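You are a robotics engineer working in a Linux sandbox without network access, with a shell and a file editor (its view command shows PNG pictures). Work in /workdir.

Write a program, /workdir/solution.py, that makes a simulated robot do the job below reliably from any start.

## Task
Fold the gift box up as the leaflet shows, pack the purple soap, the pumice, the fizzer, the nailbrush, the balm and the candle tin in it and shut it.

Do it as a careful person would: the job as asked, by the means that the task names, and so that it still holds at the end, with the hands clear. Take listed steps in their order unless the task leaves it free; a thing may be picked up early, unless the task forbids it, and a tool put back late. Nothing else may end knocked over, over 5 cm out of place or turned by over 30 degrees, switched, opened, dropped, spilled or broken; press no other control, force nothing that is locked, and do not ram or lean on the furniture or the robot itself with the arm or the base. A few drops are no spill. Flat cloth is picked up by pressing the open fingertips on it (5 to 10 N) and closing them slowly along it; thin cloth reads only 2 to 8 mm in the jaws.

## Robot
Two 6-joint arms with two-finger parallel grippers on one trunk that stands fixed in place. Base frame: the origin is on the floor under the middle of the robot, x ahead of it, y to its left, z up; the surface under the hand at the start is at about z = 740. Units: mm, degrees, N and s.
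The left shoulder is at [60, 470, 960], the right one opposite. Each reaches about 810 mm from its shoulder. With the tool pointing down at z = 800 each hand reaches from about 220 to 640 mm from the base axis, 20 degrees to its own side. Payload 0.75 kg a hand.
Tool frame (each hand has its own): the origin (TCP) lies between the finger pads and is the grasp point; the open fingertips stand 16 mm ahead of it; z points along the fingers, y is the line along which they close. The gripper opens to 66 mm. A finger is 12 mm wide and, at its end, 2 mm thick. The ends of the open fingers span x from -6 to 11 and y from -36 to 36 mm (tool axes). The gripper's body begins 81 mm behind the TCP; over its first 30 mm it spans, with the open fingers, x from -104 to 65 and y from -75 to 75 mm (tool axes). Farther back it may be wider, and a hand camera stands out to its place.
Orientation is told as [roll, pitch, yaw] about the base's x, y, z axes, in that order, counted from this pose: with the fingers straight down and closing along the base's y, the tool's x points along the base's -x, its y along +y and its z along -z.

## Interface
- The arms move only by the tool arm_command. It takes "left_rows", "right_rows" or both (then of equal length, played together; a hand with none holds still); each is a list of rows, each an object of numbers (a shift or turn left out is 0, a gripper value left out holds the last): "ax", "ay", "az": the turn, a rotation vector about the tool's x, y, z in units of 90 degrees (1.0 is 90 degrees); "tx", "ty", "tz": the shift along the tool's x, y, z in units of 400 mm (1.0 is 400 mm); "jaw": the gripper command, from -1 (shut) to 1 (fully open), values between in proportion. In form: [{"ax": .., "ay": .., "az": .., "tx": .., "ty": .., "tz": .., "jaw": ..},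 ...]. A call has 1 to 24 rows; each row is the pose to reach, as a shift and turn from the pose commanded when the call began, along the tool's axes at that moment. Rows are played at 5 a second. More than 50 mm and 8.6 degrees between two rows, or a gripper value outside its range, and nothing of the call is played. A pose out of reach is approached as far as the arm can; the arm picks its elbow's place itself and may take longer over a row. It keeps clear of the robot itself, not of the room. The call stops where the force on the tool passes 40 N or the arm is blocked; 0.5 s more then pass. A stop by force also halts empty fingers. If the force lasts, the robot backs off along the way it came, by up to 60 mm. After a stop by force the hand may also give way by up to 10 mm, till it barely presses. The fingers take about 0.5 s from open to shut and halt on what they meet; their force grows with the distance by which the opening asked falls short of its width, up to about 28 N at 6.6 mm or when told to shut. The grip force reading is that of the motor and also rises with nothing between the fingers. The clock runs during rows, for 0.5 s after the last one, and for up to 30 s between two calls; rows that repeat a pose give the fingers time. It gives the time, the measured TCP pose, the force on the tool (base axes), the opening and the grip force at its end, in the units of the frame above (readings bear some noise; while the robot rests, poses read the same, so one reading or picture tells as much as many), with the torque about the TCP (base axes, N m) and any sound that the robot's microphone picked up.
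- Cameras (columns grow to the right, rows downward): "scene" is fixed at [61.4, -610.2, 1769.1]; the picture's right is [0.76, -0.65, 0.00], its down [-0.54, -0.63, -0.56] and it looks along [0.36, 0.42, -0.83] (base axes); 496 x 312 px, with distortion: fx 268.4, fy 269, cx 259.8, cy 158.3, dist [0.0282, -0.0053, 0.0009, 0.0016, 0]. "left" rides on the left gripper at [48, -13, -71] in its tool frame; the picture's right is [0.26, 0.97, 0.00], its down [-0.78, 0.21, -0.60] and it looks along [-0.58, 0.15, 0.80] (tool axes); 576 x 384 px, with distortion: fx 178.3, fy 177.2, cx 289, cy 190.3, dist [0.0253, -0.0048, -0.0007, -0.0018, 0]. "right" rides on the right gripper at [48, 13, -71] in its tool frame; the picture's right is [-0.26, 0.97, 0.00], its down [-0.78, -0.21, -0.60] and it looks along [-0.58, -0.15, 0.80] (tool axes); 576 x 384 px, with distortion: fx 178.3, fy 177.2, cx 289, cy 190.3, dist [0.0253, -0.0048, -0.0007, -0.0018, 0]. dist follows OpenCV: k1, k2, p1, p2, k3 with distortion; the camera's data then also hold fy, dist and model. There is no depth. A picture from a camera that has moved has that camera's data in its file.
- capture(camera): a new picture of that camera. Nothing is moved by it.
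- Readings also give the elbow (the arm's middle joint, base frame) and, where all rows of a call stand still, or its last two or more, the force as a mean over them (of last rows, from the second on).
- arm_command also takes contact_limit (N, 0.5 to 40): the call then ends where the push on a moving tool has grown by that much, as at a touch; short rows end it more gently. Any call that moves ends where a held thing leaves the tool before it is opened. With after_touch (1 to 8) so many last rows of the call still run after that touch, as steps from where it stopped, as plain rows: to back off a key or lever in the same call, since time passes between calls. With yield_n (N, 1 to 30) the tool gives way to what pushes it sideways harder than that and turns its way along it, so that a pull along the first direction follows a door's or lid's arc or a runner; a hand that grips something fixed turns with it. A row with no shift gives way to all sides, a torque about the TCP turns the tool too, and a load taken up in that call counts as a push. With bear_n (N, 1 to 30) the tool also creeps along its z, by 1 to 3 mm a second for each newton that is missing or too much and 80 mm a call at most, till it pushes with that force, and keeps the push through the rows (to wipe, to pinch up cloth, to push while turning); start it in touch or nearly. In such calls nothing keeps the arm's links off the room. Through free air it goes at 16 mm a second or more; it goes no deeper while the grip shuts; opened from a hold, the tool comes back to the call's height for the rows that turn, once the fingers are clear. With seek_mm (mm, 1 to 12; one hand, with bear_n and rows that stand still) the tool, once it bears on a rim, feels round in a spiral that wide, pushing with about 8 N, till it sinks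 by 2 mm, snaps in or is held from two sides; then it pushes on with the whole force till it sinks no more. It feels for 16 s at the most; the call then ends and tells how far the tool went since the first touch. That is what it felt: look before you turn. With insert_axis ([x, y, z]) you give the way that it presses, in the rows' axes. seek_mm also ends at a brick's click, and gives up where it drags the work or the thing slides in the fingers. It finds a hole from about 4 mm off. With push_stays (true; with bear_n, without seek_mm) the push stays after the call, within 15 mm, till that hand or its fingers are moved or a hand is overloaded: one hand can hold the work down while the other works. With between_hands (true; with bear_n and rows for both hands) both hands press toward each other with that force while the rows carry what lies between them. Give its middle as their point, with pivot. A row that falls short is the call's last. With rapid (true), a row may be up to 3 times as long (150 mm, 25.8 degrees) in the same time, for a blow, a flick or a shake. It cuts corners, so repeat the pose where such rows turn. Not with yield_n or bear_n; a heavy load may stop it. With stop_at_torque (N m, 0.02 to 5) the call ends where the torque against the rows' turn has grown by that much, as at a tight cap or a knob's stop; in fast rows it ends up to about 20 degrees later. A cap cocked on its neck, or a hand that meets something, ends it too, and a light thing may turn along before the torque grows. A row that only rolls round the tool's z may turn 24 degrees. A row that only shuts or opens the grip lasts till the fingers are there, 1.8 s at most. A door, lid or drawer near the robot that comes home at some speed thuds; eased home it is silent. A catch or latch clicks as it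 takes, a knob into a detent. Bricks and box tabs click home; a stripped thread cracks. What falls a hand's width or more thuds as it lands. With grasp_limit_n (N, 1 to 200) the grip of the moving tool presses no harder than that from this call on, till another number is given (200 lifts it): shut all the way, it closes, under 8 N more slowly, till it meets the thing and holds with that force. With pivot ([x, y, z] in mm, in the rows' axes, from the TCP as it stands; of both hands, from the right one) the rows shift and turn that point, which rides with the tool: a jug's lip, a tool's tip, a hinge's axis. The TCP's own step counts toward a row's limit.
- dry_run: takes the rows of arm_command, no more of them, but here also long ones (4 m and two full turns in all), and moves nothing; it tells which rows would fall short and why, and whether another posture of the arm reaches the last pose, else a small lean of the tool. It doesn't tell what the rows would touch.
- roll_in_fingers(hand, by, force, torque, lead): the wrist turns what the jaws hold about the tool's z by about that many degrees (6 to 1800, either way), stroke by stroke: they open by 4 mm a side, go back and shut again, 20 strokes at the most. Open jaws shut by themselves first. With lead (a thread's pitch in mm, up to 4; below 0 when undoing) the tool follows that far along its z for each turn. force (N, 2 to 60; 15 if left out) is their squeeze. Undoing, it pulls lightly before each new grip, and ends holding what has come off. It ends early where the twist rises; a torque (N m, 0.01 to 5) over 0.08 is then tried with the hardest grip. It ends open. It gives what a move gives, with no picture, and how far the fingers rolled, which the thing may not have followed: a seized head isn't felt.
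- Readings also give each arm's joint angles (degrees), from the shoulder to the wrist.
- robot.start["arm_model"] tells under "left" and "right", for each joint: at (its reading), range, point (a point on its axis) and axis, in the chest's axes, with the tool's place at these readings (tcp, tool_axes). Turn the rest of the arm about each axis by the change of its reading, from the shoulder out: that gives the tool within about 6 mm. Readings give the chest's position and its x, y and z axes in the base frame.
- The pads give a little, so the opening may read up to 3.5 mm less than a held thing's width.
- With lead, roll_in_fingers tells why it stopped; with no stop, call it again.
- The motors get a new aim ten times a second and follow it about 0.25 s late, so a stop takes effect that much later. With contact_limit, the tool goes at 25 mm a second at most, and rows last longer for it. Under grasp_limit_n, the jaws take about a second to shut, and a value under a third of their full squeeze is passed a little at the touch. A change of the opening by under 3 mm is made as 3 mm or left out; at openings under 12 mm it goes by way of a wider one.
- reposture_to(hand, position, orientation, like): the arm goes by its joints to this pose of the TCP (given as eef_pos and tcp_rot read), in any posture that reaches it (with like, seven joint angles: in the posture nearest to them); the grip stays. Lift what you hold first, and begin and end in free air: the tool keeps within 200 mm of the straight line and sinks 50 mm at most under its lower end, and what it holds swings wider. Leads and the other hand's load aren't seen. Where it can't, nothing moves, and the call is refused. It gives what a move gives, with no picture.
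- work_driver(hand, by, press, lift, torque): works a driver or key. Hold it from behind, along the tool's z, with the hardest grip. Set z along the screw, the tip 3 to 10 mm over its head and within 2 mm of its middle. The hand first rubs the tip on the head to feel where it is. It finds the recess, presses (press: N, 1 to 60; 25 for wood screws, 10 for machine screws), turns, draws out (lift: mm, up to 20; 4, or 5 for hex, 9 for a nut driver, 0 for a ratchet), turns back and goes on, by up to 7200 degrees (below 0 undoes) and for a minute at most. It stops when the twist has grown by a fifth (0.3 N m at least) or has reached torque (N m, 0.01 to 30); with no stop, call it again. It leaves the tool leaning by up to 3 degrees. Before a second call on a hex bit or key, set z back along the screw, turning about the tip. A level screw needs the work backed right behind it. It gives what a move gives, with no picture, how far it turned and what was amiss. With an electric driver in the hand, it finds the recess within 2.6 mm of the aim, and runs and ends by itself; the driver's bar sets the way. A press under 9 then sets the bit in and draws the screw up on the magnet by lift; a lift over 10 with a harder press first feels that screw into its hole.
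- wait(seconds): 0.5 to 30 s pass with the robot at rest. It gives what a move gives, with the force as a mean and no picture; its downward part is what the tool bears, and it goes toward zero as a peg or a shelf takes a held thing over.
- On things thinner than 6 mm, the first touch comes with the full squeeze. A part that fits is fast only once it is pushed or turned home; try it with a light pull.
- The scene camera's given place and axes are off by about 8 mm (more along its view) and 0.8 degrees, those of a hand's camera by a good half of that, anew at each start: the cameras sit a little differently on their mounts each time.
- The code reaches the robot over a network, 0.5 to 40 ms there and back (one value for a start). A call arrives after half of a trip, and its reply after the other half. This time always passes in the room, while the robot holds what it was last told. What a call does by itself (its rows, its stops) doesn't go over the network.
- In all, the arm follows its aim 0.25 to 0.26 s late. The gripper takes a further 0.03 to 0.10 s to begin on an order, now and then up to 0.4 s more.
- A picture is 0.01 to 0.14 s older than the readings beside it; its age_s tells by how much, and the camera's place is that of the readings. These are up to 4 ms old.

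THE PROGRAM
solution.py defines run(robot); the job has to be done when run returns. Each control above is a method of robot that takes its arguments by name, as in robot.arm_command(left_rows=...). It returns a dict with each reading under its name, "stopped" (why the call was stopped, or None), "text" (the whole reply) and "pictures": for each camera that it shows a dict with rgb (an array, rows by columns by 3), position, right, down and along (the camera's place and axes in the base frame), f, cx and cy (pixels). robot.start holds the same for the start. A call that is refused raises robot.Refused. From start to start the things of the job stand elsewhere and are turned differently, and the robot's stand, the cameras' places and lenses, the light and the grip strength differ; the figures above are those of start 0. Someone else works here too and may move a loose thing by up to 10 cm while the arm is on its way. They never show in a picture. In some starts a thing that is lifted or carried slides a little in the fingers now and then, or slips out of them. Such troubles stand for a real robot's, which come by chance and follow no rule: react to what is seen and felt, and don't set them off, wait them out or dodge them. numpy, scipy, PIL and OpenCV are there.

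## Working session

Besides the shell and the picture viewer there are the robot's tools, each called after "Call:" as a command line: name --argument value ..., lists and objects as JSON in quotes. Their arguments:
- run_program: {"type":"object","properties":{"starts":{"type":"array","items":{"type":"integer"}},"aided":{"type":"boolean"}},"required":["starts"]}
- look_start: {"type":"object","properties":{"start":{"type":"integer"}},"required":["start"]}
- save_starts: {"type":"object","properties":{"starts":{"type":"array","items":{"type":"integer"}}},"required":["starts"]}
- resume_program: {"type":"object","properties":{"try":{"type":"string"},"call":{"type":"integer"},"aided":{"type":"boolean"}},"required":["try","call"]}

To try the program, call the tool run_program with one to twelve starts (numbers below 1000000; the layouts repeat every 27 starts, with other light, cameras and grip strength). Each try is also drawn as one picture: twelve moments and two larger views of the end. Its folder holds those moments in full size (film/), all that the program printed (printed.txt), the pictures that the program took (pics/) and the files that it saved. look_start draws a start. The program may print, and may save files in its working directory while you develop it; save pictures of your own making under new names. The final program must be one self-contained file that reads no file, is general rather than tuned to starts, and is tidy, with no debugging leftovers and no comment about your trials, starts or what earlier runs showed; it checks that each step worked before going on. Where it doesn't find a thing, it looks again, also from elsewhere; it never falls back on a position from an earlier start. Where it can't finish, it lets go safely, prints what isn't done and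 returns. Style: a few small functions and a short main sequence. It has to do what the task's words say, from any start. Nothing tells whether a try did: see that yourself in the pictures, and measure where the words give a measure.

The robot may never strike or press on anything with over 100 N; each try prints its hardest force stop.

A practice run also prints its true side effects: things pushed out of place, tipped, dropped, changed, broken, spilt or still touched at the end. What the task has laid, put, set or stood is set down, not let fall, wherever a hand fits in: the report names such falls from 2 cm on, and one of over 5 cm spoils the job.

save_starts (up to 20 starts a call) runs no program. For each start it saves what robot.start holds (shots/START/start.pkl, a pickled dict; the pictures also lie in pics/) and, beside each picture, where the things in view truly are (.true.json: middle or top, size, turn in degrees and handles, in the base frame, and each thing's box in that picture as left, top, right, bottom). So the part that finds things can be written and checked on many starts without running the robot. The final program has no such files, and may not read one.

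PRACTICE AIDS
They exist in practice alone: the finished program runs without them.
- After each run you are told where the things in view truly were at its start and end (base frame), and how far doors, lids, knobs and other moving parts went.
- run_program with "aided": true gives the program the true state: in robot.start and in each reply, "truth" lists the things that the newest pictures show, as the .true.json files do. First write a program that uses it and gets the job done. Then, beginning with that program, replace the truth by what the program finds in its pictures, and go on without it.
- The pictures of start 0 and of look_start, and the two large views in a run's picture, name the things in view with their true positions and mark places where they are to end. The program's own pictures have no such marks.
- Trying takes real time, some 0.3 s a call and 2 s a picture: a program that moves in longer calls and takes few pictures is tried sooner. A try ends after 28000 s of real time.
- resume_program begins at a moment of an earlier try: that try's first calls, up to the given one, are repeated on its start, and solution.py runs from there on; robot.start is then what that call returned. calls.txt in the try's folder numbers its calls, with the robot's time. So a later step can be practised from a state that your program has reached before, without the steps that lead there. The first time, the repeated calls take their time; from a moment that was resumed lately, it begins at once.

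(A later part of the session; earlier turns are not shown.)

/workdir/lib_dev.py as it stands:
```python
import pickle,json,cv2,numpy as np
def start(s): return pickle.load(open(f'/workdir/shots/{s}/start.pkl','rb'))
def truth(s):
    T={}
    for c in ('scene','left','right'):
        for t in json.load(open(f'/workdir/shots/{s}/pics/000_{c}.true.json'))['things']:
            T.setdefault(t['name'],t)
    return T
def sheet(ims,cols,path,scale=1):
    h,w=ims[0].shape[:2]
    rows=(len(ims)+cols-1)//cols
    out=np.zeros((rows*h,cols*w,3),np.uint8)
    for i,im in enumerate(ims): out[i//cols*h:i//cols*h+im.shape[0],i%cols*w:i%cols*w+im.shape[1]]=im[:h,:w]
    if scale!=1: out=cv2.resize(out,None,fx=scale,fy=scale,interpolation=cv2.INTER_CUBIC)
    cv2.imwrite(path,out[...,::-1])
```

View /workdir/runs/004_start0/film.png

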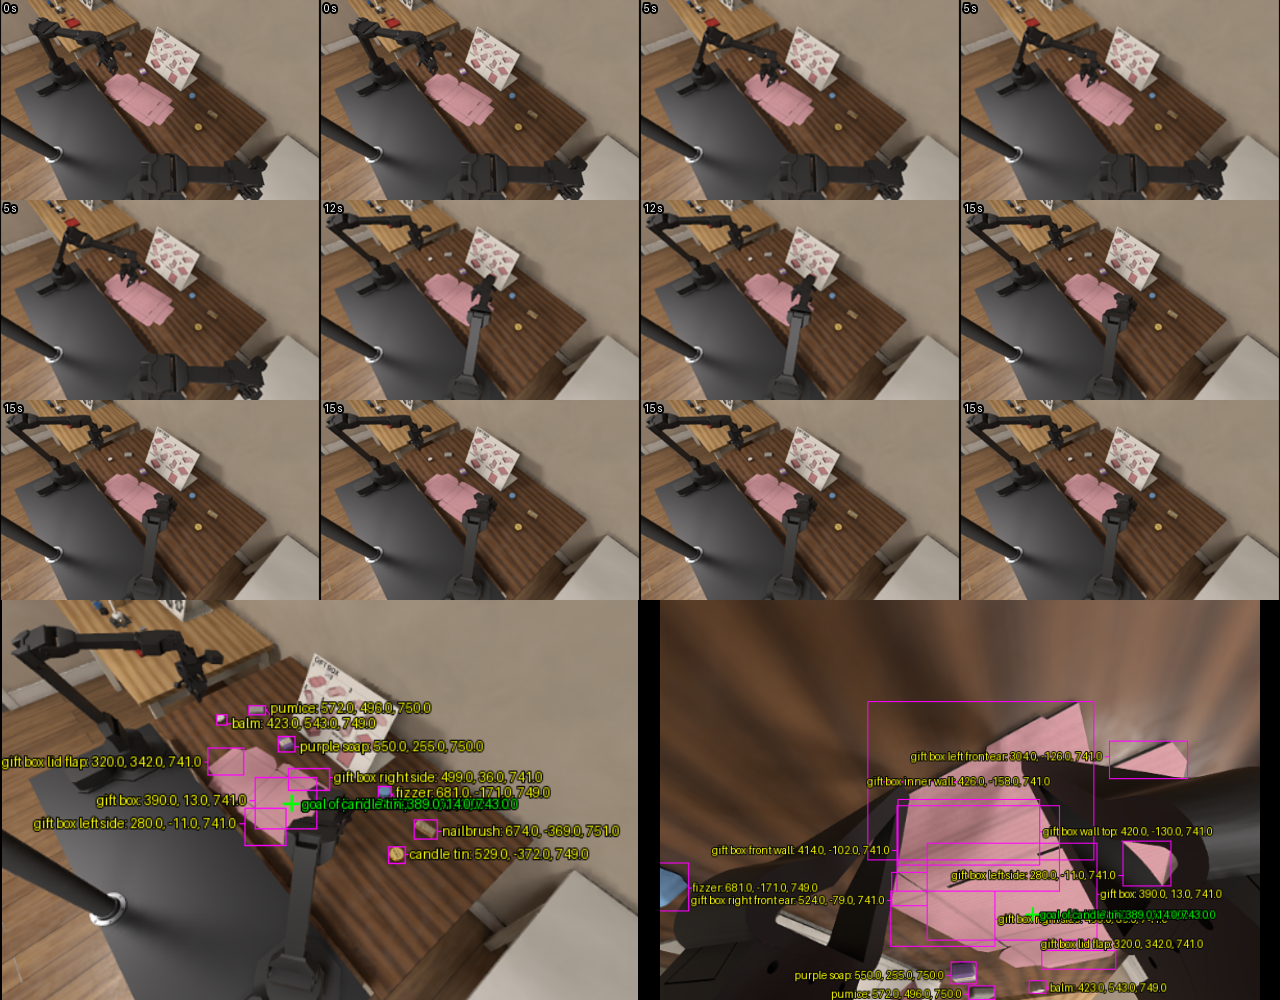

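View /workdir/v/a.png

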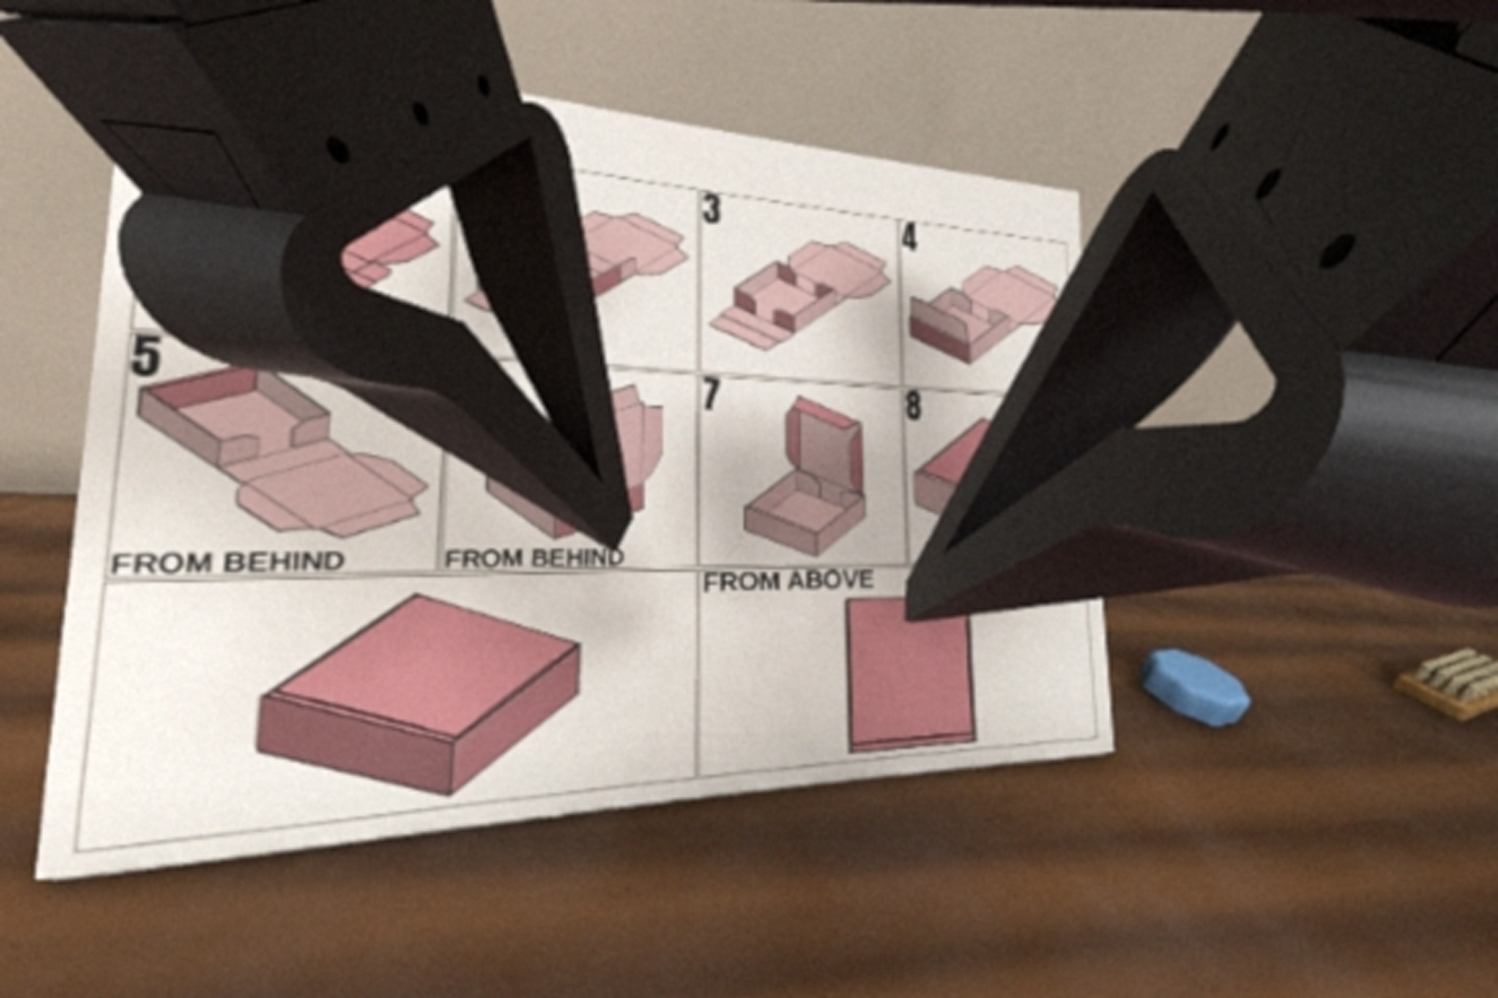

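View /workdir/v/b.png

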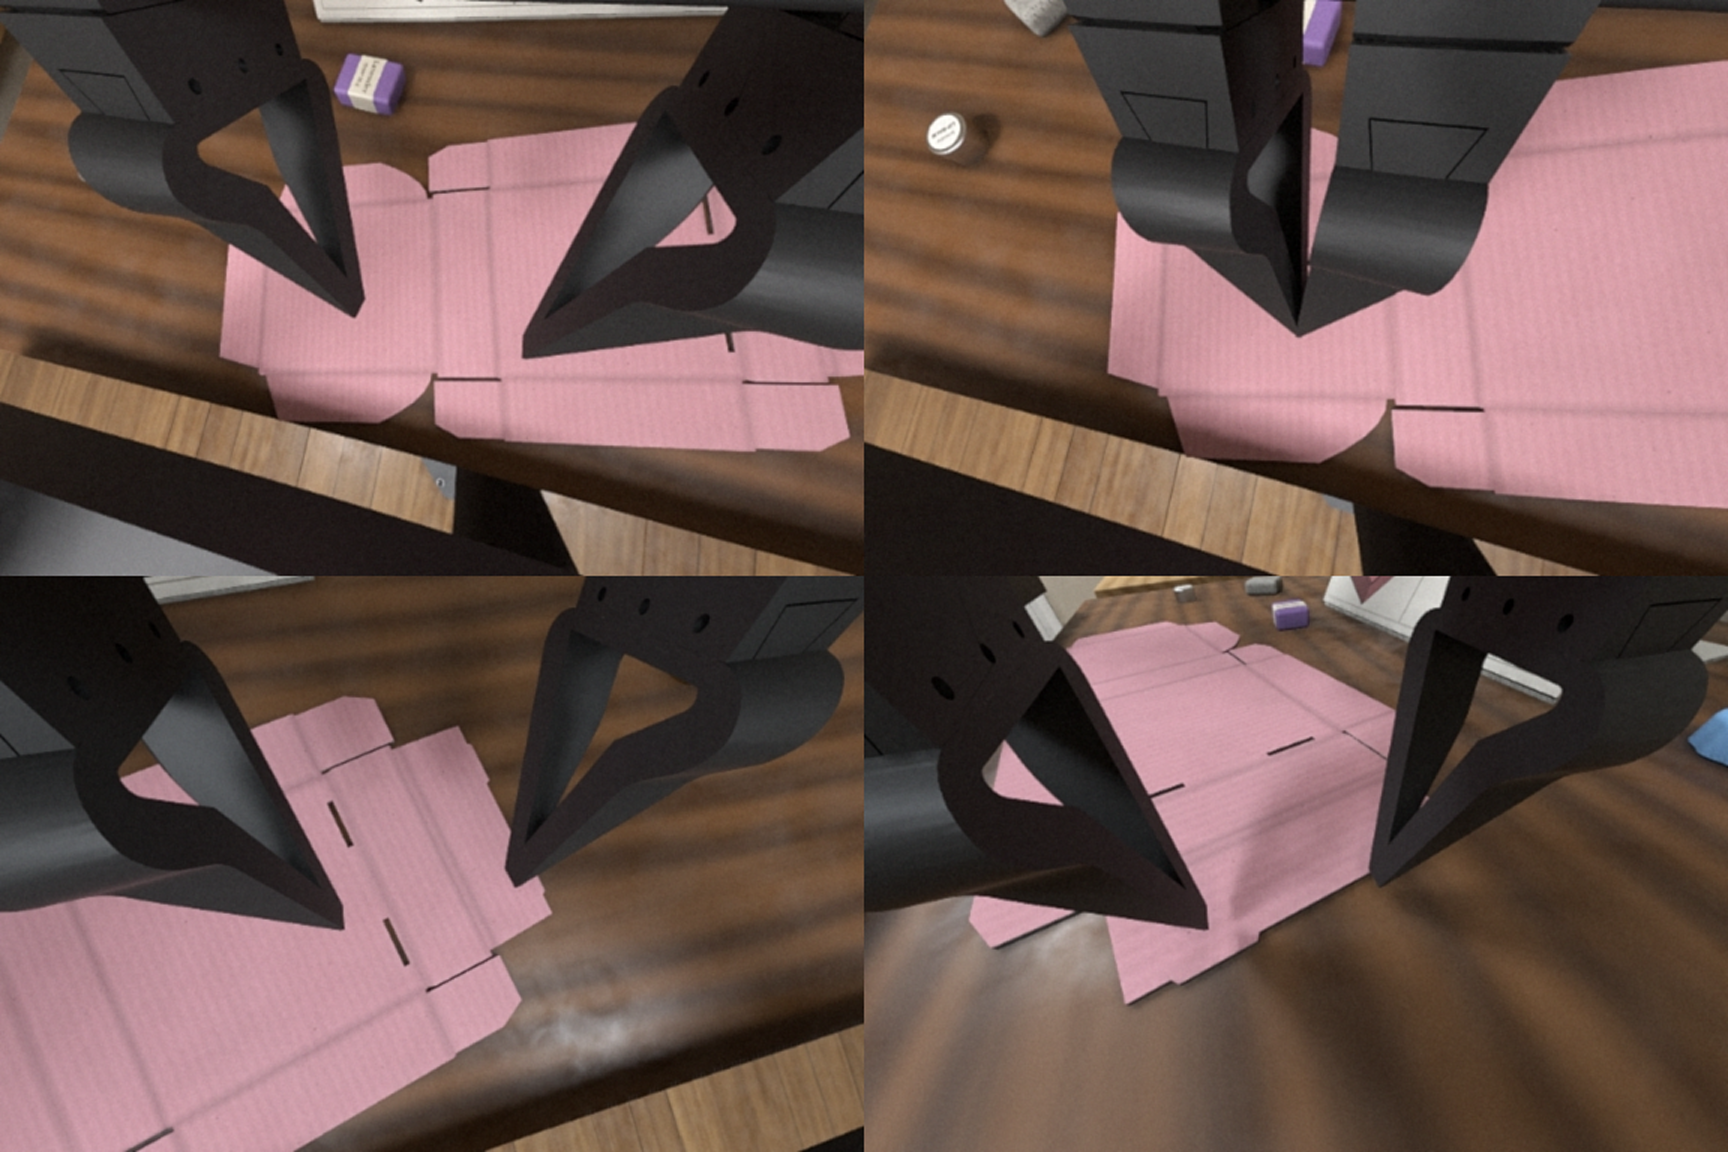

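```bash
cd /workdir; cat > dev0.py <<'E'
import numpy as np, os, sys, time, pickle
from scipy.spatial.transform import Rotation as Rot
R0=np.diag([-1.,1,-1])
def rpy(r): return Rot.from_euler('xyz',r,degrees=True).as_matrix()@R0
def torpy(R): return Rot.from_matrix(R@R0).as_euler('xyz',degrees=True)
LOG=[]
def save(): pickle.dump(LOG,open('log.pkl','wb'))
class Arm:
    def __init__(s,robot,side):
        s.robot=robot; s.side=side; s.read(robot.start); s.cp=s.p.copy(); s.cR=s.R.copy()
    def read(s,r):
        s.p=np.array(r[s.side+'_eef_pos']); s.R=rpy(r[s.side+'_tcp_rot']); s.last=r
    def report(s,r):
        print(s.side,'cmd',s.cp.round(1),'err',(s.p-s.cp).round(1),Rot.from_matrix(s.R@s.cR.T).as_rotvec(degrees=True).round(1),r[s.side+'_ft_force'],r[s.side+'_joint angles'],r['stopped'] or '')
    def jump(s,p,R):
        r=s.robot.reposture_to(hand=s.side,position=[float(x) for x in p],orientation=[float(x) for x in torpy(R)])
        s.cp=np.array(p,float); s.cR=R; s.read(r); s.report(r); return r
    def move(s,p,R,jaw=None,step=40,**kw):
        p=np.array(p,float)
        while True:
            d=s.cR.T@(p-s.cp); w=Rot.from_matrix(s.cR.T@R).as_rotvec(degrees=True)
            n=max(1,int(np.ceil(max(np.linalg.norm(d)/step,np.linalg.norm(w)/8))))
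            m=min(n,24)
            rows=[]
            for i in range(1,m+1):
                f=i/n
                row=dict(zip(('tx','ty','tz','ax','ay','az'),map(float,np.r_[d*f/400,w*f/90])))
                if jaw is not None: row['jaw']=jaw
                rows.append(row)
            r=s.robot.arm_command(**{s.side+'_rows':rows},**kw)
            s.cp=s.cp+s.cR@d*f; s.cR=s.cR@Rot.from_rotvec(w*f,degrees=True).as_matrix()
            s.read(r); s.report(r)
            if m==n or r['stopped']: return r
    def snap(s):
        r=s.robot.capture(camera=s.side)
        LOG.append(dict(side=s.side,pic=r['pictures'][s.side],read={k:v for k,v in s.last.items() if k!='pictures'},cp=s.cp.copy(),cR=s.cR.copy(),truth=r.get('truth')))
def aim(side,p,tilt,turn,az=0):
    """tool leaning by tilt away from the shoulder's direction (+az), rolled by turn"""
    sh=np.array([60,470 if side=='left' else -470])
    a=np.degrees(np.arctan2(p[1]-sh[1],p[0]-sh[0]))+az
    return Rot.from_euler('ZYZ',[a,-tilt,turn],degrees=True).as_matrix()@R0
E
cat > solution.py <<'E'
import sys; sys.path.insert(0,'/workdir')
from dev0 import *
def run(robot):
    A={s:Arm(robot,s) for s in ('left','right')}
    T={t['name']:t for t in robot.start['truth']}
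    c=np.array(T['gift box']['centre'])
    LOG.append(dict(start={k:v for k,v in robot.start.items() if k!='pictures'}))
    rng=np.random.default_rng(0)
    for side,sg in (('left',1),('right',-1)):
        p=np.array([330,sg*450,1000]); r=A[side].jump(p,aim(side,p,0,0)); print(r['text'] if side=='left' else '')
    for side,sg in (('left',1),('right',-1)):
        a=A[side]
        for (dx,dy,z,tilt,turn,az) in [(-40,60,950,-10,0,0),(-40,60,900,0,50,0),(-40,60,860,0,-50,0),(0,60,840,0,90,0),(0,60,840,0,130,0),(0,60,830,10,-90,0),(0,0,830,30,-120,0),(0,0,830,30,-60,0),(0,0,830,20,0,0),(0,0,820,30,60,0),(0,0,820,30,120,0),(0,0,820,45,150,0),(40,20,820,45,90,30),(-60,20,820,45,90,-40),(-60,100,820,30,0,-40),(-60,100,810,30,-90,40),(-60,-50,810,45,-90,0)]:
            p=np.array([c[0]+dx,c[1]+sg*dy,z])
            a.move(p,aim(side,p,tilt,sg*turn,sg*az)); a.snap()
        p=np.array([330,sg*450,1000]); a.move(p,aim(side,p,0,0))
    save()
E
```

```text
(no output)
```

Call:
run_program --starts '[0,23]' --aided true

```text
start 0: the program ran to its end; ended at 74 s after 72 calls; force stops 0; side effects: none; picture: runs/005_start0/film.png
truly, at the start (base frame, mm): gift box middle [390.0, 13.0, 741.0], turned 12.0 degrees; purple soap middle [550.0, 255.0, 750.0], turned 81.0 degrees; gift box inside top [389.0, 14.0, 743.0], turned 12.0 degrees; pumice middle [572.0, 496.0, 750.0], turned 145.0 degrees; fizzer middle [681.0, -171.0, 749.0], turned 29.0 degrees; nailbrush middle [674.0, -369.0, 751.0], turned 100.0 degrees; balm middle [423.0, 543.0, 749.0], turned 128.0 degrees; candle tin middle [529.0, -372.0, 749.0], turned -107.0 degrees; gift box left back ear middle [256.0, 104.0, 741.0], turned to 0.0 degrees (shut 90.0, open 0.0);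 gift box back wall middle [365.0, 127.0, 741.0], turned to -0.0 degrees (shut 90.0, open 0.0); gift box left lid wing middle [242.0, 219.0, 741.0], turned to 0.0 degrees (shut 90.0, open 0.0); gift box left side middle [280.0, -11.0, 741.0], turned to 0.0 degrees (shut 90.0, open 0.0); gift box lid middle [342.0, 237.0, 741.0], turned to 0.0 degrees (shut 90.0, open 0.0); gift box right back ear middle [475.0, 150.0, 741.0], turned to 0.0 degrees (shut 90.0, open 0.0); gift box right lid wing middle [441.0, 261.0, 741.0], turned to 0.0 degrees (shut 90.0, open 0.0); gift box lid flap middle [320.0, 342.0, 741.0], turned to 0.0 degrees (shut 90.0, open 0.0)
truly, at the end (base frame, mm): gift box middle [390.0, 13.0, 741.0], turned 12.0 degrees; purple soap middle [550.0, 255.0, 750.0], turned 81.0 degrees; gift box inside top [389.0, 14.0, 743.0], turned 12.0 degrees; pumice middle [572.0, 496.0, 750.0], turned 145.0 degrees; fizzer middle [681.0, -171.0, 749.0], turned 29.0 degrees; nailbrush middle [674.0, -369.0, 751.0], turned 100.0 degrees; balm middle [423.0, 543.0, 749.0], turned 128.0 degrees; candle tin middle [529.0, -372.0, 749.0], turned -107.0 degrees; gift box lid middle [342.0, 237.0, 741.0], turned to 0.0 degrees (shut 90.0, open 0.0); gift box lid flap middle [320.0, 342.0, 741.0], turned to 0.0 degrees (shut 90.0, open 0.0); gift box left lid wing middle [242.0, 219.0, 741.0], turned to 0.0 degrees (shut 90.0, open 0.0); gift box left front ear middle [304.0, -126.0, 741.0], turned to -0.0 degrees (shut 90.0, open 0.0); gift box right lid wing middle [441.0, 261.0, 741.0], turned to 0.0 degrees (shut 90.0, open 0.0); gift box inner wall middle [426.0, -158.0, 741.0], turned to 0.0 degrees (shut 90.0, open 0.0); gift box wall top middle [420.0, -130.0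, 741.0], turned to -0.0 degrees (shut 90.0, open 0.0); gift box back wall middle [365.0, 127.0, 741.0], turned to -0.0 degrees (shut 90.0, open 0.0)
truly, parts that move: gift box left back ear turns from 90 (shut) to 0 (open) degrees: 0 at the start, 0 to 0 on the way, 0 at the end; gift box back wall turns from 90 (shut) to 0 (open) degrees: -0 at the start, -0 to -0 on the way, -0 at the end; gift box left lid wing turns from 90 (shut) to 0 (open) degrees: 0 at the start, 0 to 0 on the way, 0 at the end; gift box left side turns from 90 (shut) to 0 (open) degrees: 0 at the start, 0 to 0 on the way, 0 at the end; gift box lid turns from 90 (shut) to 0 (open) degrees: 0 at the start, 0 to 0 on the way, 0 at the end; gift box right back ear turns from 90 (shut) to 0 (open) degrees: 0 at the start, 0 to 0 on the way, 0 at the end; gift box right lid wing turns from 90 (shut) to 0 (open) degrees: 0 at the start, 0 to 0 on the way, 0 at the end; gift box lid flap turns from 90 (shut) to 0 (open) degrees: 0 at the start, 0 to 0 on the way, 0 at the end
2.1, 62.0, -64.3] 
left cmd [ 330.  450. 1000.] err [  -9.8 -179.3   46.5] [-0.8 47.2 -9.1] [0.6, -0.2, -3.2] [27.3, 20.2, 0.0, 77.2, 20.9, 125.4, 18.8] 
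right cmd [350. -47. 950.] err [-5.4 -4.4 -7.2] [-1.1  0.5 -0.3] [-6.6, -8.0, -2.2] [55.8, 42.1, 0.0, 48.8, -0.1, 100.5, 0.6] 
right cmd [350. -47. 900.] err [ -0.3  -2.1 -17.9] [-1.8  1.4  0.1] [6.9, 9.2, -1.9] [55.4, 37.6, 0.0, 67.8, 0.2, 77.0, 49.7] 
right cmd [350. -47. 860.] err [-1.  -0.9 -2.9] [-0.6  0.3 -0.2] [0.3, 1.8, 1.8] [55.6, 38.1, 0.0, 71.9, -0.1, 70.7, -49.8] 
right cmd [390. -47. 840.] err [-4.2 -2.2 -8.2] [-0.9  0.5  0.4] [-1.7, -2.0, 1.6] [52.3, 44.6, 0.0, 64.9, -0.1, 71.5, 89.9] 
right cmd [390. -47. 840.] err [-3.  -3.1 -7.9] [-1.   0.6  0.6] [-3.3, -3.6, 0.2] [52.2, 44.7, 0.0, 64.8, -0.1, 71.6, 129.6] 
right cmd [390. -47. 830.] err [ -3.1  -4.8 -13.4] [-7.3 -2.  92. ] [6.6, 8.1, -3.2] [50.7, 44.3, 0.0, 68.7, 3.7, 66.3, 175.0] 
right cmd [390.  13. 830.] err [-60.8 -65.7 -17.3] [-7.5 -2.7 91.2] [5.8, 7.5, -2.0] [48.2, 40.7, 0.0, 79.8, 25.5, 64.5, 128.7] 
right cmd [390.  13. 830.] err [-61.7 -66.6 -16.9] [ -6.1  -9.2 103.2] [5.8, 5.6, -1.7] [48.1, 40.6, 0.0, 79.9, 25.6, 64.9, 175.2] 
right cmd [390.  13. 830.] err [-61.2 -68.5 -19.1] [ 10.4 -35.6 156.5] [7.1, 6.8, -3.6] [47.8, 40.6, 0.0, 80.5, 26.1, 64.3, 175.2] 
right cmd [390.  13. 820.] err [-61.3 -68.6  -9. ] [  -8.    62.7 -129.5] [6.2, 7.4, -3.0] [47.8, 40.6, 0.0, 80.6, 26.1, 64.3, 175.2] 
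right cmd [390.  13. 820.] err [-60.3 -68.8  -8.7] [-10.7  56.  -68.7] [6.3, 6.9, -1.2] [47.6, 40.5, 0.0, 80.6, 26.4, 64.2, 175.4] 
right cmd [390.  13. 820.] err [-61.4 -71.4 -11.1] [-19.1  62.1 -35.2] [6.1, 7.4, -3.4] [47.4, 40.2, 0.0, 81.8, 27.0, 63.4, 175.3] 
right cmd [430.  -7. 820.] err [-93.7 -91.  -20.2] [-18.   62.  -35.2] [-6.0, -6.6, 0.6] [49.6, 47.4, 0.0, 69.1, 9.0, 83.4, 149.0] 
right cmd [330.  -7. 820.] err [-24.1 -29.5  52.8] [-17.9  60.8 -35. ] [1.2, 0.8, 1.3] [42.0, 33.2, 0.0, 94.7, 62.6, 62.7, 57.6] 
right cmd [330. -87. 820.] err [-51.  -12.9  85.7] [-19.2  62.4 -35.6] [3.3, 3.3, -3.0] [38.8, 28.5, 0.0, 95.1, 50.1, 80.6, -21.2] 
right cmd [330. -87. 810.] err [-60.8 -13.6  99.7] [-18.   61.8 -35.2] [-5.7, -7.3, -0.4] [50.9, 37.0, 0.0, 71.0, 21.1, 101.6, -21.7] 
right cmd [330.  63. 810.] err [-14.  -47.6  21.4] [-18.6  61.5 -35.5] [-3.8, -5.6, 1.6] [52.5, 44.9, 0.0, 69.1, 30.5, 65.2, -63.3] 
right cmd [ 330. -450. 1000.] err [ -5.6 209.   42.8] [ 0.6 44.7 16.9] [0.7, 0.4, -3.5] [31.7, 23.7, 0.0, 71.3, 20.1, 125.4, 15.3]

start 23: the program ran to its end; ended at 77 s after 72 calls; force stops 0; side effects: none; picture: runs/005_start23/film.png
truly, at the start (base frame, mm): gift box middle [393.0, -47.0, 741.0], turned 14.0 degrees; purple soap middle [537.0, 235.0, 750.0], turned -164.0 degrees; gift box inside top [392.0, -46.0, 743.0], turned 14.0 degrees; pumice middle [439.0, 488.0, 750.0], turned -139.0 degrees; fizzer middle [634.0, -313.0, 749.0], turned 151.0 degrees; nailbrush middle [547.0, -304.0, 751.0], turned 4.0 degrees; balm middle [486.0, 337.0, 749.0], turned -56.0 degrees; candle tin middle [662.0, -427.0, 749.0], turned -30.0 degrees; gift box lid middle [338.0, 176.0, 741.0], turned to 0.0 degrees (shut 90.0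, open 0.0); gift box right lid wing middle [436.0, 203.0, 741.0], turned to 0.0 degrees (shut 90.0, open 0.0); gift box back wall middle [365.0, 67.0, 741.0], turned to -0.0 degrees (shut 90.0, open 0.0); gift box inner wall middle [434.0, -217.0, 741.0], turned to -0.0 degrees (shut 90.0, open 0.0); gift box wall top middle [427.0, -189.0, 741.0], turned to -0.0 degrees (shut 90.0, open 0.0); gift box front wall middle [420.0, -161.0, 741.0], turned to -0.0 degrees (shut 90.0, open 0.0); gift box right back ear middle [474.0, 93.0, 741.0], turned to 0.0 degrees (shut 90.0, open 0.0); gift box left front ear middle [312.0, -188.0, 741.0], turned to -0.0 degrees (shut 90.0, open 0.0)
truly, at the end (base frame, mm): gift box middle [393.0, -47.0, 741.0], turned 14.0 degrees; purple soap middle [537.0, 235.0, 750.0], turned -164.0 degrees; gift box inside top [392.0, -46.0, 743.0], turned 14.0 degrees; pumice middle [439.0, 488.0, 750.0], turned -139.0 degrees; fizzer middle [634.0, -313.0, 749.0], turned 151.0 degrees; nailbrush middle [547.0, -304.0, 751.0], turned 4.0 degrees; balm middle [486.0, 337.0, 749.0], turned -56.0 degrees; candle tin middle [662.0, -427.0, 749.0], turned -30.0 degrees; gift box lid middle [338.0, 176.0, 741.0], turned to 0.0 degrees (shut 90.0, open 0.0); gift box lid flap middle [313.0, 280.0, 741.0], turned to 0.0 degrees (shut 90.0, open 0.0); gift box left lid wing middle [238.0, 155.0, 741.0], turned to 0.0 degrees (shut 90.0, open 0.0); gift box right lid wing middle [436.0, 203.0, 741.0], turned to 0.0 degrees (shut 90.0, open 0.0); gift box back wall middle [365.0, 67.0, 741.0], turned to -0.0 degrees (shut 90.0, open 0.0); gift box left front ear middle [312.0, -188.0, 741.0], turned to -0.0 degrees (shut 90.0, open 0.0); gift box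 inner wall middle [434.0, -217.0, 741.0], turned to -0.0 degrees (shut 90.0, open 0.0); gift box left back ear middle [256.0, 40.0, 741.0], turned to 0.0 degrees (shut 90.0, open 0.0)
truly, parts that move: gift box lid turns from 90 (shut) to 0 (open) degrees: 0 at the start, 0 to 0 on the way, 0 at the end; gift box right lid wing turns from 90 (shut) to 0 (open) degrees: 0 at the start, 0 to 0 on the way, 0 at the end; gift box back wall turns from 90 (shut) to 0 (open) degrees: -0 at the start, -0 to -0 on the way, -0 at the end; gift box inner wall turns from 90 (shut) to 0 (open) degrees: -0 at the start, -0 to -0 on the way, -0 at the end; gift box wall top turns from 90 (shut) to 0 (open) degrees: -0 at the start, -0 to -0 on the way, -0 at the end; gift box front wall turns from 90 (shut) to 0 (open) degrees: -0 at the start, -0 to -0 on the way, -0 at the end; gift box right back ear turns from 90 (shut) to 0 (open) degrees: 0 at the start, 0 to 0 on the way, 0 at the end; gift box left front ear turns from 90 (shut) to 0 (open) degrees: -0 at the start, -0 to -0 on the way, -0 at the end
eft cmd [ 330.  450. 1000.] err [  -1.3 -254.    37.5] [ -1.5  40.5 -28.4] [4.5, -2.8, -2.1] [37.5, 28.8, 0.0, 61.9, 19.3, 125.2, 9.6] 
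right cmd [ 353. -107.  950.] err [-1.4 -3.5 -5.3] [-0.8  0.5 -0.2] [-5.9, -6.8, -0.9] [51.0, 30.8, 0.0, 68.1, 0.0, 92.1, 0.0] 
right cmd [ 353. -107.  900.] err [ -1.2  -2.8 -15.8] [-1.5  1.7  0.1] [6.1, 7.0, -0.7] [50.8, 28.0, 0.0, 84.1, 0.4, 70.1, 49.5] 
right cmd [ 353. -107.  860.] err [-0.3 -1.3 -3.1] [-0.5  0.3 -0.4] [0.1, 0.3, 2.2] [51.1, 29.5, 0.0, 87.3, -0.1, 63.9, -49.7] 
right cmd [ 393. -107.  840.] err [-4.9 -2.1 -6.5] [-0.7  0.6  0.3] [-4.1, -4.6, 0.6] [47.7, 35.7, 0.0, 81.3, 0.0, 64.0, 89.9] 
right cmd [ 393. -107.  840.] err [-3.7 -1.7 -6.1] [-0.6  0.5  0.4] [-5.3, -5.9, 0.6] [47.6, 35.8, 0.0, 81.0, 0.0, 64.0, 129.7] 
right cmd [ 393. -107.  830.] err [ -4.3  -4.  -10.5] [-7.3 -1.5 91.1] [6.1, 6.8, -2.2] [46.1, 35.8, 0.0, 84.2, 4.0, 59.1, 175.3] 
right cmd [393. -47. 830.] err [-60.7 -64.  -14.3] [-7.3 -2.2 90.7] [3.6, 4.4, -2.5] [42.8, 33.1, 0.0, 93.8, 27.2, 59.2, 124.5] 
right cmd [393. -47. 830.] err [-61.8 -66.  -15.6] [-6.2 -6.6 98.1] [4.1, 3.6, -1.3] [42.5, 32.9, 0.0, 94.6, 28.0, 59.0, 175.1] 
right cmd [393. -47. 830.] err [-63.2 -67.8 -17.7] [  8.1 -34.  151.6] [5.8, 6.2, -2.5] [42.4, 32.9, 0.0, 95.2, 28.3, 58.6, 175.2] 
right cmd [393. -47. 820.] err [-62.8 -68.1  -7.6] [  -3.2   64.1 -134.9] [5.6, 5.8, -3.2] [42.3, 32.9, 0.0, 95.2, 28.3, 58.6, 175.2] 
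right cmd [393. -47. 820.] err [-62.6 -69.2  -7.9] [ -6.1  58.8 -74.3] [4.7, 4.4, -2.0] [41.8, 32.8, 0.0, 95.6, 29.3, 58.4, 175.2] 
right cmd [393. -47. 820.] err [-63.2 -71.1  -9.6] [-13.3  65.4 -40.4] [6.5, 5.2, -4.0] [41.7, 32.5, 0.0, 96.5, 29.5, 57.5, 175.2] 
right cmd [433. -67. 820.] err [-98.7 -90.3 -21.2] [-12.   65.3 -40.5] [-5.4, -4.4, 1.4] [43.7, 40.0, 0.0, 84.4, 10.8, 77.0, 151.0] 
right cmd [333. -67. 820.] err [-21.6 -27.4  54.1] [-12.4  64.5 -40.3] [1.1, 1.9, 0.8] [35.8, 25.6, 0.0, 108.9, 66.8, 59.0, 54.2] 
right cmd [ 333. -147.  820.] err [-56.5  -9.5  86.4] [-13.4  65.8 -40.6] [2.6, 2.6, -3.9] [31.9, 20.2, 0.0, 109.4, 51.4, 76.4, -22.3] 
right cmd [ 333. -147.  810.] err [-64.5  -9.1 100.5] [-11.7  65.1 -40.7] [-5.4, -5.4, 0.1] [44.6, 28.2, 0.0, 87.2, 22.7, 95.7, -20.3] 
right cmd [333.   3. 810.] err [ -1.8 -47.3  26.7] [-12.7  64.7 -40.6] [-3.5, -4.3, 1.3] [46.7, 36.0, 0.0, 85.3, 33.5, 58.7, -64.9] 
right cmd [ 330. -450. 1000.] err [-11.3 140.9  43.7] [ 1.8 50.  -0.8] [1.2, 1.0, -3.6] [20.5, 17.1, 0.0, 83.9, 21.4, 124.8, 21.9]
```

```bash
cd /workdir; head -30 runs/005_start0/printed.txt | cut -c1-200; cat > kin.py <<'E'
import numpy as np
from scipy.spatial.transform import Rotation as Rot
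R0=np.diag([-1.,1,-1])
def rpy(r): return Rot.from_euler('xyz',r,degrees=True).as_matrix()@R0
E
python3 -c "
from lib_dev import *
from kin import *
np.set_printoptions(precision=2,suppress=True,linewidth=150)
for s in (0,1,5):
  d=start(s)
  for side in ('left','right'):
    m=d['arm_model'][side]
    P=np.array(m['point']);A=np.array(m['axis']);q=np.array(m['at'])
    tcp=np.array(m['tcp']);R=np.array(m['tool_axes']).T
    # undo to zero
    P=P.copy();A=A.copy()
    for j in range(7):
        if j==2: continue
        M=Rot.from_rotvec(-A[j]/np.linalg.norm(A[j])*q[j],degrees=True).as_matrix()
        o=P[j].copy()
        P[j+1:]=(P[j+1:]-o)@M.T+o; A[j+1:]=A[j+1:]@M.T; tcp=M@(tcp-o)+o; R=M@R
    print(side,P[[0,1,3,4,5,6]].round(1).tolist(),A[[0,1,3,4,5,6]].round(2).tolist(),tcp,R.round(2).tolist())
"
```

```text
left cmd [ 330.  450. 1000.] err [ 0.3 -0.4 -4.4] [0.1 1.1 0. ] [5.4, -0.8, 2.0] [4.3, -14.3, 0.0, 117.9, 0.0, 77.6, 0.0] 
clock: 1.8
left_eef_pos: [330.3, 449.6, 995.6]
left_tcp_rot: [0.0, 1.1, -4.2]
left_ft_force: [5.4, -0.8, 2.0]
left_torque: [0.06, 0.18, 0.01]
left_width: 66.0
left_finger_force: 0.2
left_joint angles: [4.3, -14.3, 0.0, 117.9, 0.0, 77.6, 0.0]
left_elbow: [43.0, 471.1, 1265.0]
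right_eef_pos: [345.4, -691.5, 972.3]
right_tcp_rot: [0.8, 1.3, -0.1]
right_ft_force: [-0.5, -0.7, 0.3]
right_torque: [0.01, -0.01, 0.01]
right_width: 66.0
right_finger_force: 0.1
right_joint angles: [-37.7, 3.7, 0.0, 102.5, -0.2, 75.3, -37.6]
right_elbow: [122.1, -518.0, 1256.0]
chest position: [-0.2, 0.1, 959.8]
chest axes: [[1.0, 0.0001, 0.0], [-0.0001, 1.0, 0.0], [0.0, 0.0, 1.0]]
right cmd [ 330. -450. 1000.] err [ 1.4 -0.1 -4.3] [-0.1  0.8 -0. ] [6.0, 0.2, 1.1] [4.2, -14.4, 0.0, 117.8, 0.0, 77.3, 0.0] 

left cmd [350.  73. 950.] err [-2.3  3.4 -7.1] [1.  0.6 0.1] [-5.0, 7.7, -1.6] [53.9, 36.8, 0.0, 58.0, -0.1, 96.4, 0.1] 
left cmd [350.  73. 900.] err [ -0.7   3.3 -16.5] [ 1.6  1.5 -0.2] [5.8, -8.2, -0.9] [53.5, 32.7, 0.0, 76.1, 0.3, 73.4, 49.4] 
left cmd [350.  73. 860.] err [-0.4  1.6 -2.7] [0.5 0.5 0.3] [1.3, -1.3, 1.8] [53.7, 34.0, 0.0, 79.3, 0.1, 67.5, -49.9] 
left cmd [390.  73. 840.] err [-4.9  3.3 -7.8] [ 0.9  0.8 -0.4] [-5.0, 5.6, 1.1] [50.5, 40.2, 0.0, 73.1, 0.0, 67.9, 89.7] 
left cmd [390.  73. 840.] err [-3.5  2.2 -7.2] [ 0.9  0.9 -0.2] [-4.5, 5.2, 1.2] [50.4, 40.5, 0.0, 72.5, 0.2, 68.2, 129.7] 
left cmd [390.  73. 830.] err [ -3.3   4.7 -12.1] [  7.2  -1.9 -91.6] [7.1, -8.3, -2.7] [48.8, 40.2, 0.0, 76.3, 3.9, 62.8, 175.0] 
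left cmd [390.  13. 830.] err [-60.9  66.4 -16.5] [  7.4  -2.7 -91. ] [5.5, -5.6, -4.4] [46.0, 36.8, 0.0, 87.0, 26.3, 61.6, 126.5] 
left cmd [390.  13. 830.] err [-62.7  67.  -15.1] [   6.1   -8.  -101.1] [3.6, -3.4, -2.3] [45.9, 36.8, 0.0, 87.1, 26.7, 62.1, 175.0] 
left [[60.0, 470.0, -48.1], [60.0, 470.0, 0.0], [119.5, 470.0, 300.0], [119.5, 470.0, 500.1], [119.5, 470.0, 600.0], [119.5, 470.0, 704.8]] [[0.0, 0.0, -1.0], [-0.0, 1.0, 0.0], [-0.0, 1.0, 0.0], [0.0, 0.0, -1.0], [-0.0, 1.0, 0.0], [0.0, 0.0, -1.0]] [119.38 469.98 799.86] [[1.0, 0.0, -0.0], [-0.0, 1.0, -0.0], [0.0, 0.0, 1.0]]
right [[60.0, -470.0, -48.0], [60.0, -470.0, 0.0], [119.6, -470.0, 300.0], [119.5, -470.0, 499.9], [119.6, -470.1, 599.9], [119.6, -470.0, 704.6]] [[0.0, 0.0, 1.0], [-0.0, 1.0, 0.0], [-0.0, 1.0, 0.0], [0.0, -0.0, 1.0], [-0.0, 1.0, 0.0], [-0.0, -0.0, 1.0]] [ 119.5  -470.05  799.57] [[1.0, -0.0, -0.0], [0.0, 1.0, -0.0], [0.0, 0.0, 1.0]]
left [[60.0, 470.0, -48.0], [60.0, 470.0, -0.0], [119.6, 470.0, 300.0], [119.6, 469.9, 499.9], [119.6, 470.0, 599.9], [119.6, 470.0, 704.7]] [[0.0, 0.0, -1.0], [0.0, 1.0, 0.0], [0.0, 1.0, 0.0], [-0.0, 0.0, -1.0], [0.0, 1.0, 0.0], [-0.0, 0.0, -1.0]] [119.55 469.95 799.64] [[1.0, 0.0, -0.0], [-0.0, 1.0, -0.0], [0.0, 0.0, 1.0]]
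right [[60.0, -470.0, -48.1], [60.0, -470.0, 0.0], [119.5, -470.0, 300.0], [119.5, -470.0, 500.0], [119.5, -470.0, 600.0], [119.4, -470.0, 704.8]] [[0.0, 0.0, 1.0], [0.0, 1.0, 0.0], [0.0, 1.0, -0.0], [-0.0, -0.0, 1.0], [0.0, 1.0, 0.0], [-0.0, -0.0, 1.0]] [ 119.4  -470.03  799.73] [[1.0, -0.0, -0.0], [0.0, 1.0, -0.0], [0.0, 0.0, 1.0]]
left [[60.0, 470.0, -48.1], [60.0, 470.0, 0.0], [119.6, 470.0, 300.0], [119.6, 470.0, 500.0], [119.6, 470.0, 600.0], [119.6, 470.0, 704.9]] [[0.0, 0.0, -1.0], [0.0, 1.0, 0.0], [0.0, 1.0, 0.0], [-0.0, 0.0, -1.0], [0.0, 1.0, 0.0], [-0.0, 0.0, -1.0]] [119.53 469.99 799.87] [[1.0, 0.0, -0.0], [-0.0, 1.0, -0.0], [0.0, 0.0, 1.0]]
right [[60.0, -470.0, -48.0], [60.0, -470.0, 0.0], [119.6, -470.0, 300.0], [119.5, -470.0, 499.9], [119.5, -470.0, 599.9], [119.5, -470.0, 704.8]] [[0.0, 0.0, 1.0], [0.0, 1.0, 0.0], [0.0, 1.0, -0.0], [-0.0, -0.0, 1.0], [0.0, 1.0, 0.0], [-0.0, 0.0, 1.0]] [ 119.39 -470.01  799.77] [[1.0, -0.0, -0.0], [0.0, 1.0, 0.0], [0.0, -0.0, 1.0]]
```

```bash
cd /workdir; cat > kin.py <<'E'
import numpy as np, cv2
from scipy.spatial.transform import Rotation as Rot
R0=np.diag([-1.,1,-1])
def rpy(r): return Rot.from_euler('xyz',r,degrees=True).as_matrix()@R0
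def torpy(R): return Rot.from_matrix(R@R0).as_euler('xyz',degrees=True)
def rx(a): c,s=np.cos(np.radians(a)),np.sin(np.radians(a)); return np.array([[1,0,0],[0,c,-s],[0,s,c]])
def ry(a): c,s=np.cos(np.radians(a)),np.sin(np.radians(a)); return np.array([[c,0,s],[0,1,0],[-s,0,c]])
def rz(a): c,s=np.cos(np.radians(a)),np.sin(np.radians(a)); return np.array([[c,-s,0],[s,c,0],[0,0,1]])
def pose(R=np.eye(3),p=(0,0,0)):
    T=np.eye(4);T[:3,:3]=R;T[:3,3]=p;return T
def inv(T): return pose(T[:3,:3].T,-T[:3,:3].T@T[:3,3])
def tf(T,P): return np.asarray(P,float)@T[:3,:3].T+T[:3,3]
def twist(x): return pose(Rot.from_rotvec(x[3:6],degrees=True).as_matrix(),x[:3])
def untwist(T): return np.r_[T[:3,3],Rot.from_matrix(T[:3,:3]).as_rotvec(degrees=True)]
SG={'left':-1,'right':1}
UP=np.array([59.55,0,300.]);FORE=300.;HAND=199.75
LO=np.array([-175,-104,2,-175,-105,-175.]);HI=np.array([175,70,178,175,126,175.])
def shoulder(side): return np.array([60,-470.*SG[side],960])
def chain(side,q):
    s=SG[side];p=shoulder(side)
    R1=rz(s*q[0]);R2=R1@ry(q[1]);e=p+R2@UP
    R3=R2@ry(q[2]);w=e+R3[:,2]*FORE
    R4=R3@rz(s*q[3]);R5=R4@ry(q[4]);R6=R5@rz(-q[5])
    pts=np.array([p,p,e,w,w,w]);axs=np.array([[0,0,s],R1[:,1],R1[:,1],s*R3[:,2],R4[:,1],-R5[:,2]])
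    return pose(R6,w+R6[:,2]*HAND),pts,axs
def fk(side,q): return chain(side,q)[0]
def ik(side,T,flip=False):
    s=SG[side];w=T[:3,3]-T[:3,2]*HAND-shoulder(side)
    a=np.degrees(np.arctan2(w[1],w[0]));r=np.hypot(w[0],w[1]);d=np.hypot(r,w[2])
    L=np.hypot(UP[0],UP[2]);b=np.degrees(np.arctan2(UP[0],UP[2]))
    if d>=L+FORE: return None
    up=np.degrees(np.arctan2(r,w[2])-np.arccos((L*L+d*d-FORE**2)/(2*L*d)))
    bend=180-np.degrees(np.arccos((L*L+FORE**2-d*d)/(2*L*FORE)))
    q1=up-b;q2=bend+b
    M=(rz(a)@ry(q1+q2)).T@T[:3,:3]
    k=-1 if flip else 1
    q4=k*np.degrees(np.arccos(np.clip(M[2,2],-1,1)))
    q3=np.degrees(np.arctan2(k*M[1,2],k*M[0,2]));q5=np.degrees(np.arctan2(k*M[2,1],-k*M[2,0]))
    return np.array([s*a,q1,q2,s*q3,q4,-q5])
def joints(r,side): return np.delete(r[side+'_joint angles'],2)
def toolpose(r,side): return pose(rpy(r[side+'_tcp_rot']),r[side+'_eef_pos'])
def campose(p): return pose(np.array([p['right'],p['down'],p['along']]).T,p['position'])
def project(pic,Pc):
    z=np.maximum(Pc[...,2],1e-3);x=Pc[...,0]/z;y=Pc[...,1]/z;k1,k2,p1,p2,_=pic['dist']
    r2=np.minimum(x*x+y*y,5);g=1+k1*r2+k2*r2*r2
    return np.stack([pic['cx']+pic['f']*(x*g+2*p1*x*y+p2*(r2+2*x*x)),pic['cy']+pic['fy']*(y*g+p1*(r2+2*y*y)+2*p2*x*y)],-1)
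def rays(pic,px):
    K=np.array([[pic['f'],0,pic['cx']],[0,pic['fy'],pic['cy']],[0,0,1]])
    n=cv2.undistortPointsIter(np.asarray(px,float).reshape(-1,1,2),K,np.array(pic['dist'],float),None,None,(3,20,1e-6)).reshape(-1,2)
    return np.c_[n,np.ones(len(n))]
def topview(pic,C,B,box,z=3,k=3):
    u=np.arange(box[0],box[1],1/k);v=np.arange(box[3],box[2],-1/k)
    U,V=np.meshgrid(u,v);P=np.stack([U,V,np.full_like(U,z)],-1)
    px=project(pic,tf(inv(C)@B,P)).astype(np.float32)
    return cv2.remap(pic['rgb'],px[...,0],px[...,1],cv2.INTER_CUBIC)
E
python3 -c "
from lib_dev import *
from kin import *
np.set_printoptions(precision=2,suppress=True,linewidth=150)
L=pickle.load(open('runs/005_start0/log.pkl','rb'))[1:]
B=pose(rz(12),[390,13,740])
ims=[]
for i,e in enumerate(L):
    s=e['side'];q=joints(e['read'],s);T=toolpose(e['read'],s)
    if i%4==0: print(untwist(inv(T)@fk(s,q)),ik(s,T)-q,untwist(inv(T)@campose(e['pic'])))
    if i in (0,1,2,3,4,17,18,19,20,21): ims.append(topview(e['pic'],campose(e['pic']),B,(-160,160,-230,380),k=1))
sheet(ims,5,'v/a.png')
"
```

```text
[ 0.11 -0.2  -0.59 -0.04 -0.    0.09] [-0.04  0.01  0.09  0.03 -0.11  0.05] [ 48.32 -12.67 -71.09 -31.23 -23.93  72.41]
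[ 0.29  0.54  0.28 -0.04  0.07  0.13] [-0.03  0.03 -0.12 -0.09  0.1   0.13] [ 47.68 -12.33 -71.21 -31.09 -24.03  72.42]
[ 0.09  0.57 -0.19  0.01  0.12  0.08] [-0.06  0.08 -0.05 -0.    0.11  0.01] [ 47.81 -12.96 -71.   -31.07 -23.93  72.39]
[-0.15 -0.29  0.36  0.01 -0.    0.09] [ 0.03 -0.01 -0.06  0.02  0.07  0.12] [ 47.65 -13.05 -70.72 -31.15 -24.01  72.46]
[ 0.35  0.04  0.1   0.01 -0.02  0.06] [ 0.03  0.01 -0.08 -0.04  0.04  0.14] [ 48.47 -12.73 -70.96 -31.22 -24.    72.49]
[   0.12    0.17   -0.14   -0.17    0.   -179.84] [   0.03   -0.03    0.08   -0.11   -0.05 -179.9 ] [ 48.51  12.58 -71.3  -25.68 -33.34 100.78]
[ 0.05  0.16 -0.19 -0.03  0.05  9.56] [   0.01    0.03   -0.03    0.04    0.04 -350.43] [ 47.6   12.46 -70.53 -25.68 -33.34 100.81]
[ 0.19 -0.41 -0.36 -0.02  0.01  9.27] [  -0.03    0.01    0.09    0.05   -0.07 -350.64] [ 47.67  12.04 -70.71 -25.74 -33.32 100.76]
[-0.05 -0.13 -0.27  0.02 -0.02 43.4 ] [ 0.01 -0.02  0.07  0.02 -0.04 43.4 ] [ 48.07  13.19 -70.71 -25.62 -33.39 100.8 ]
```

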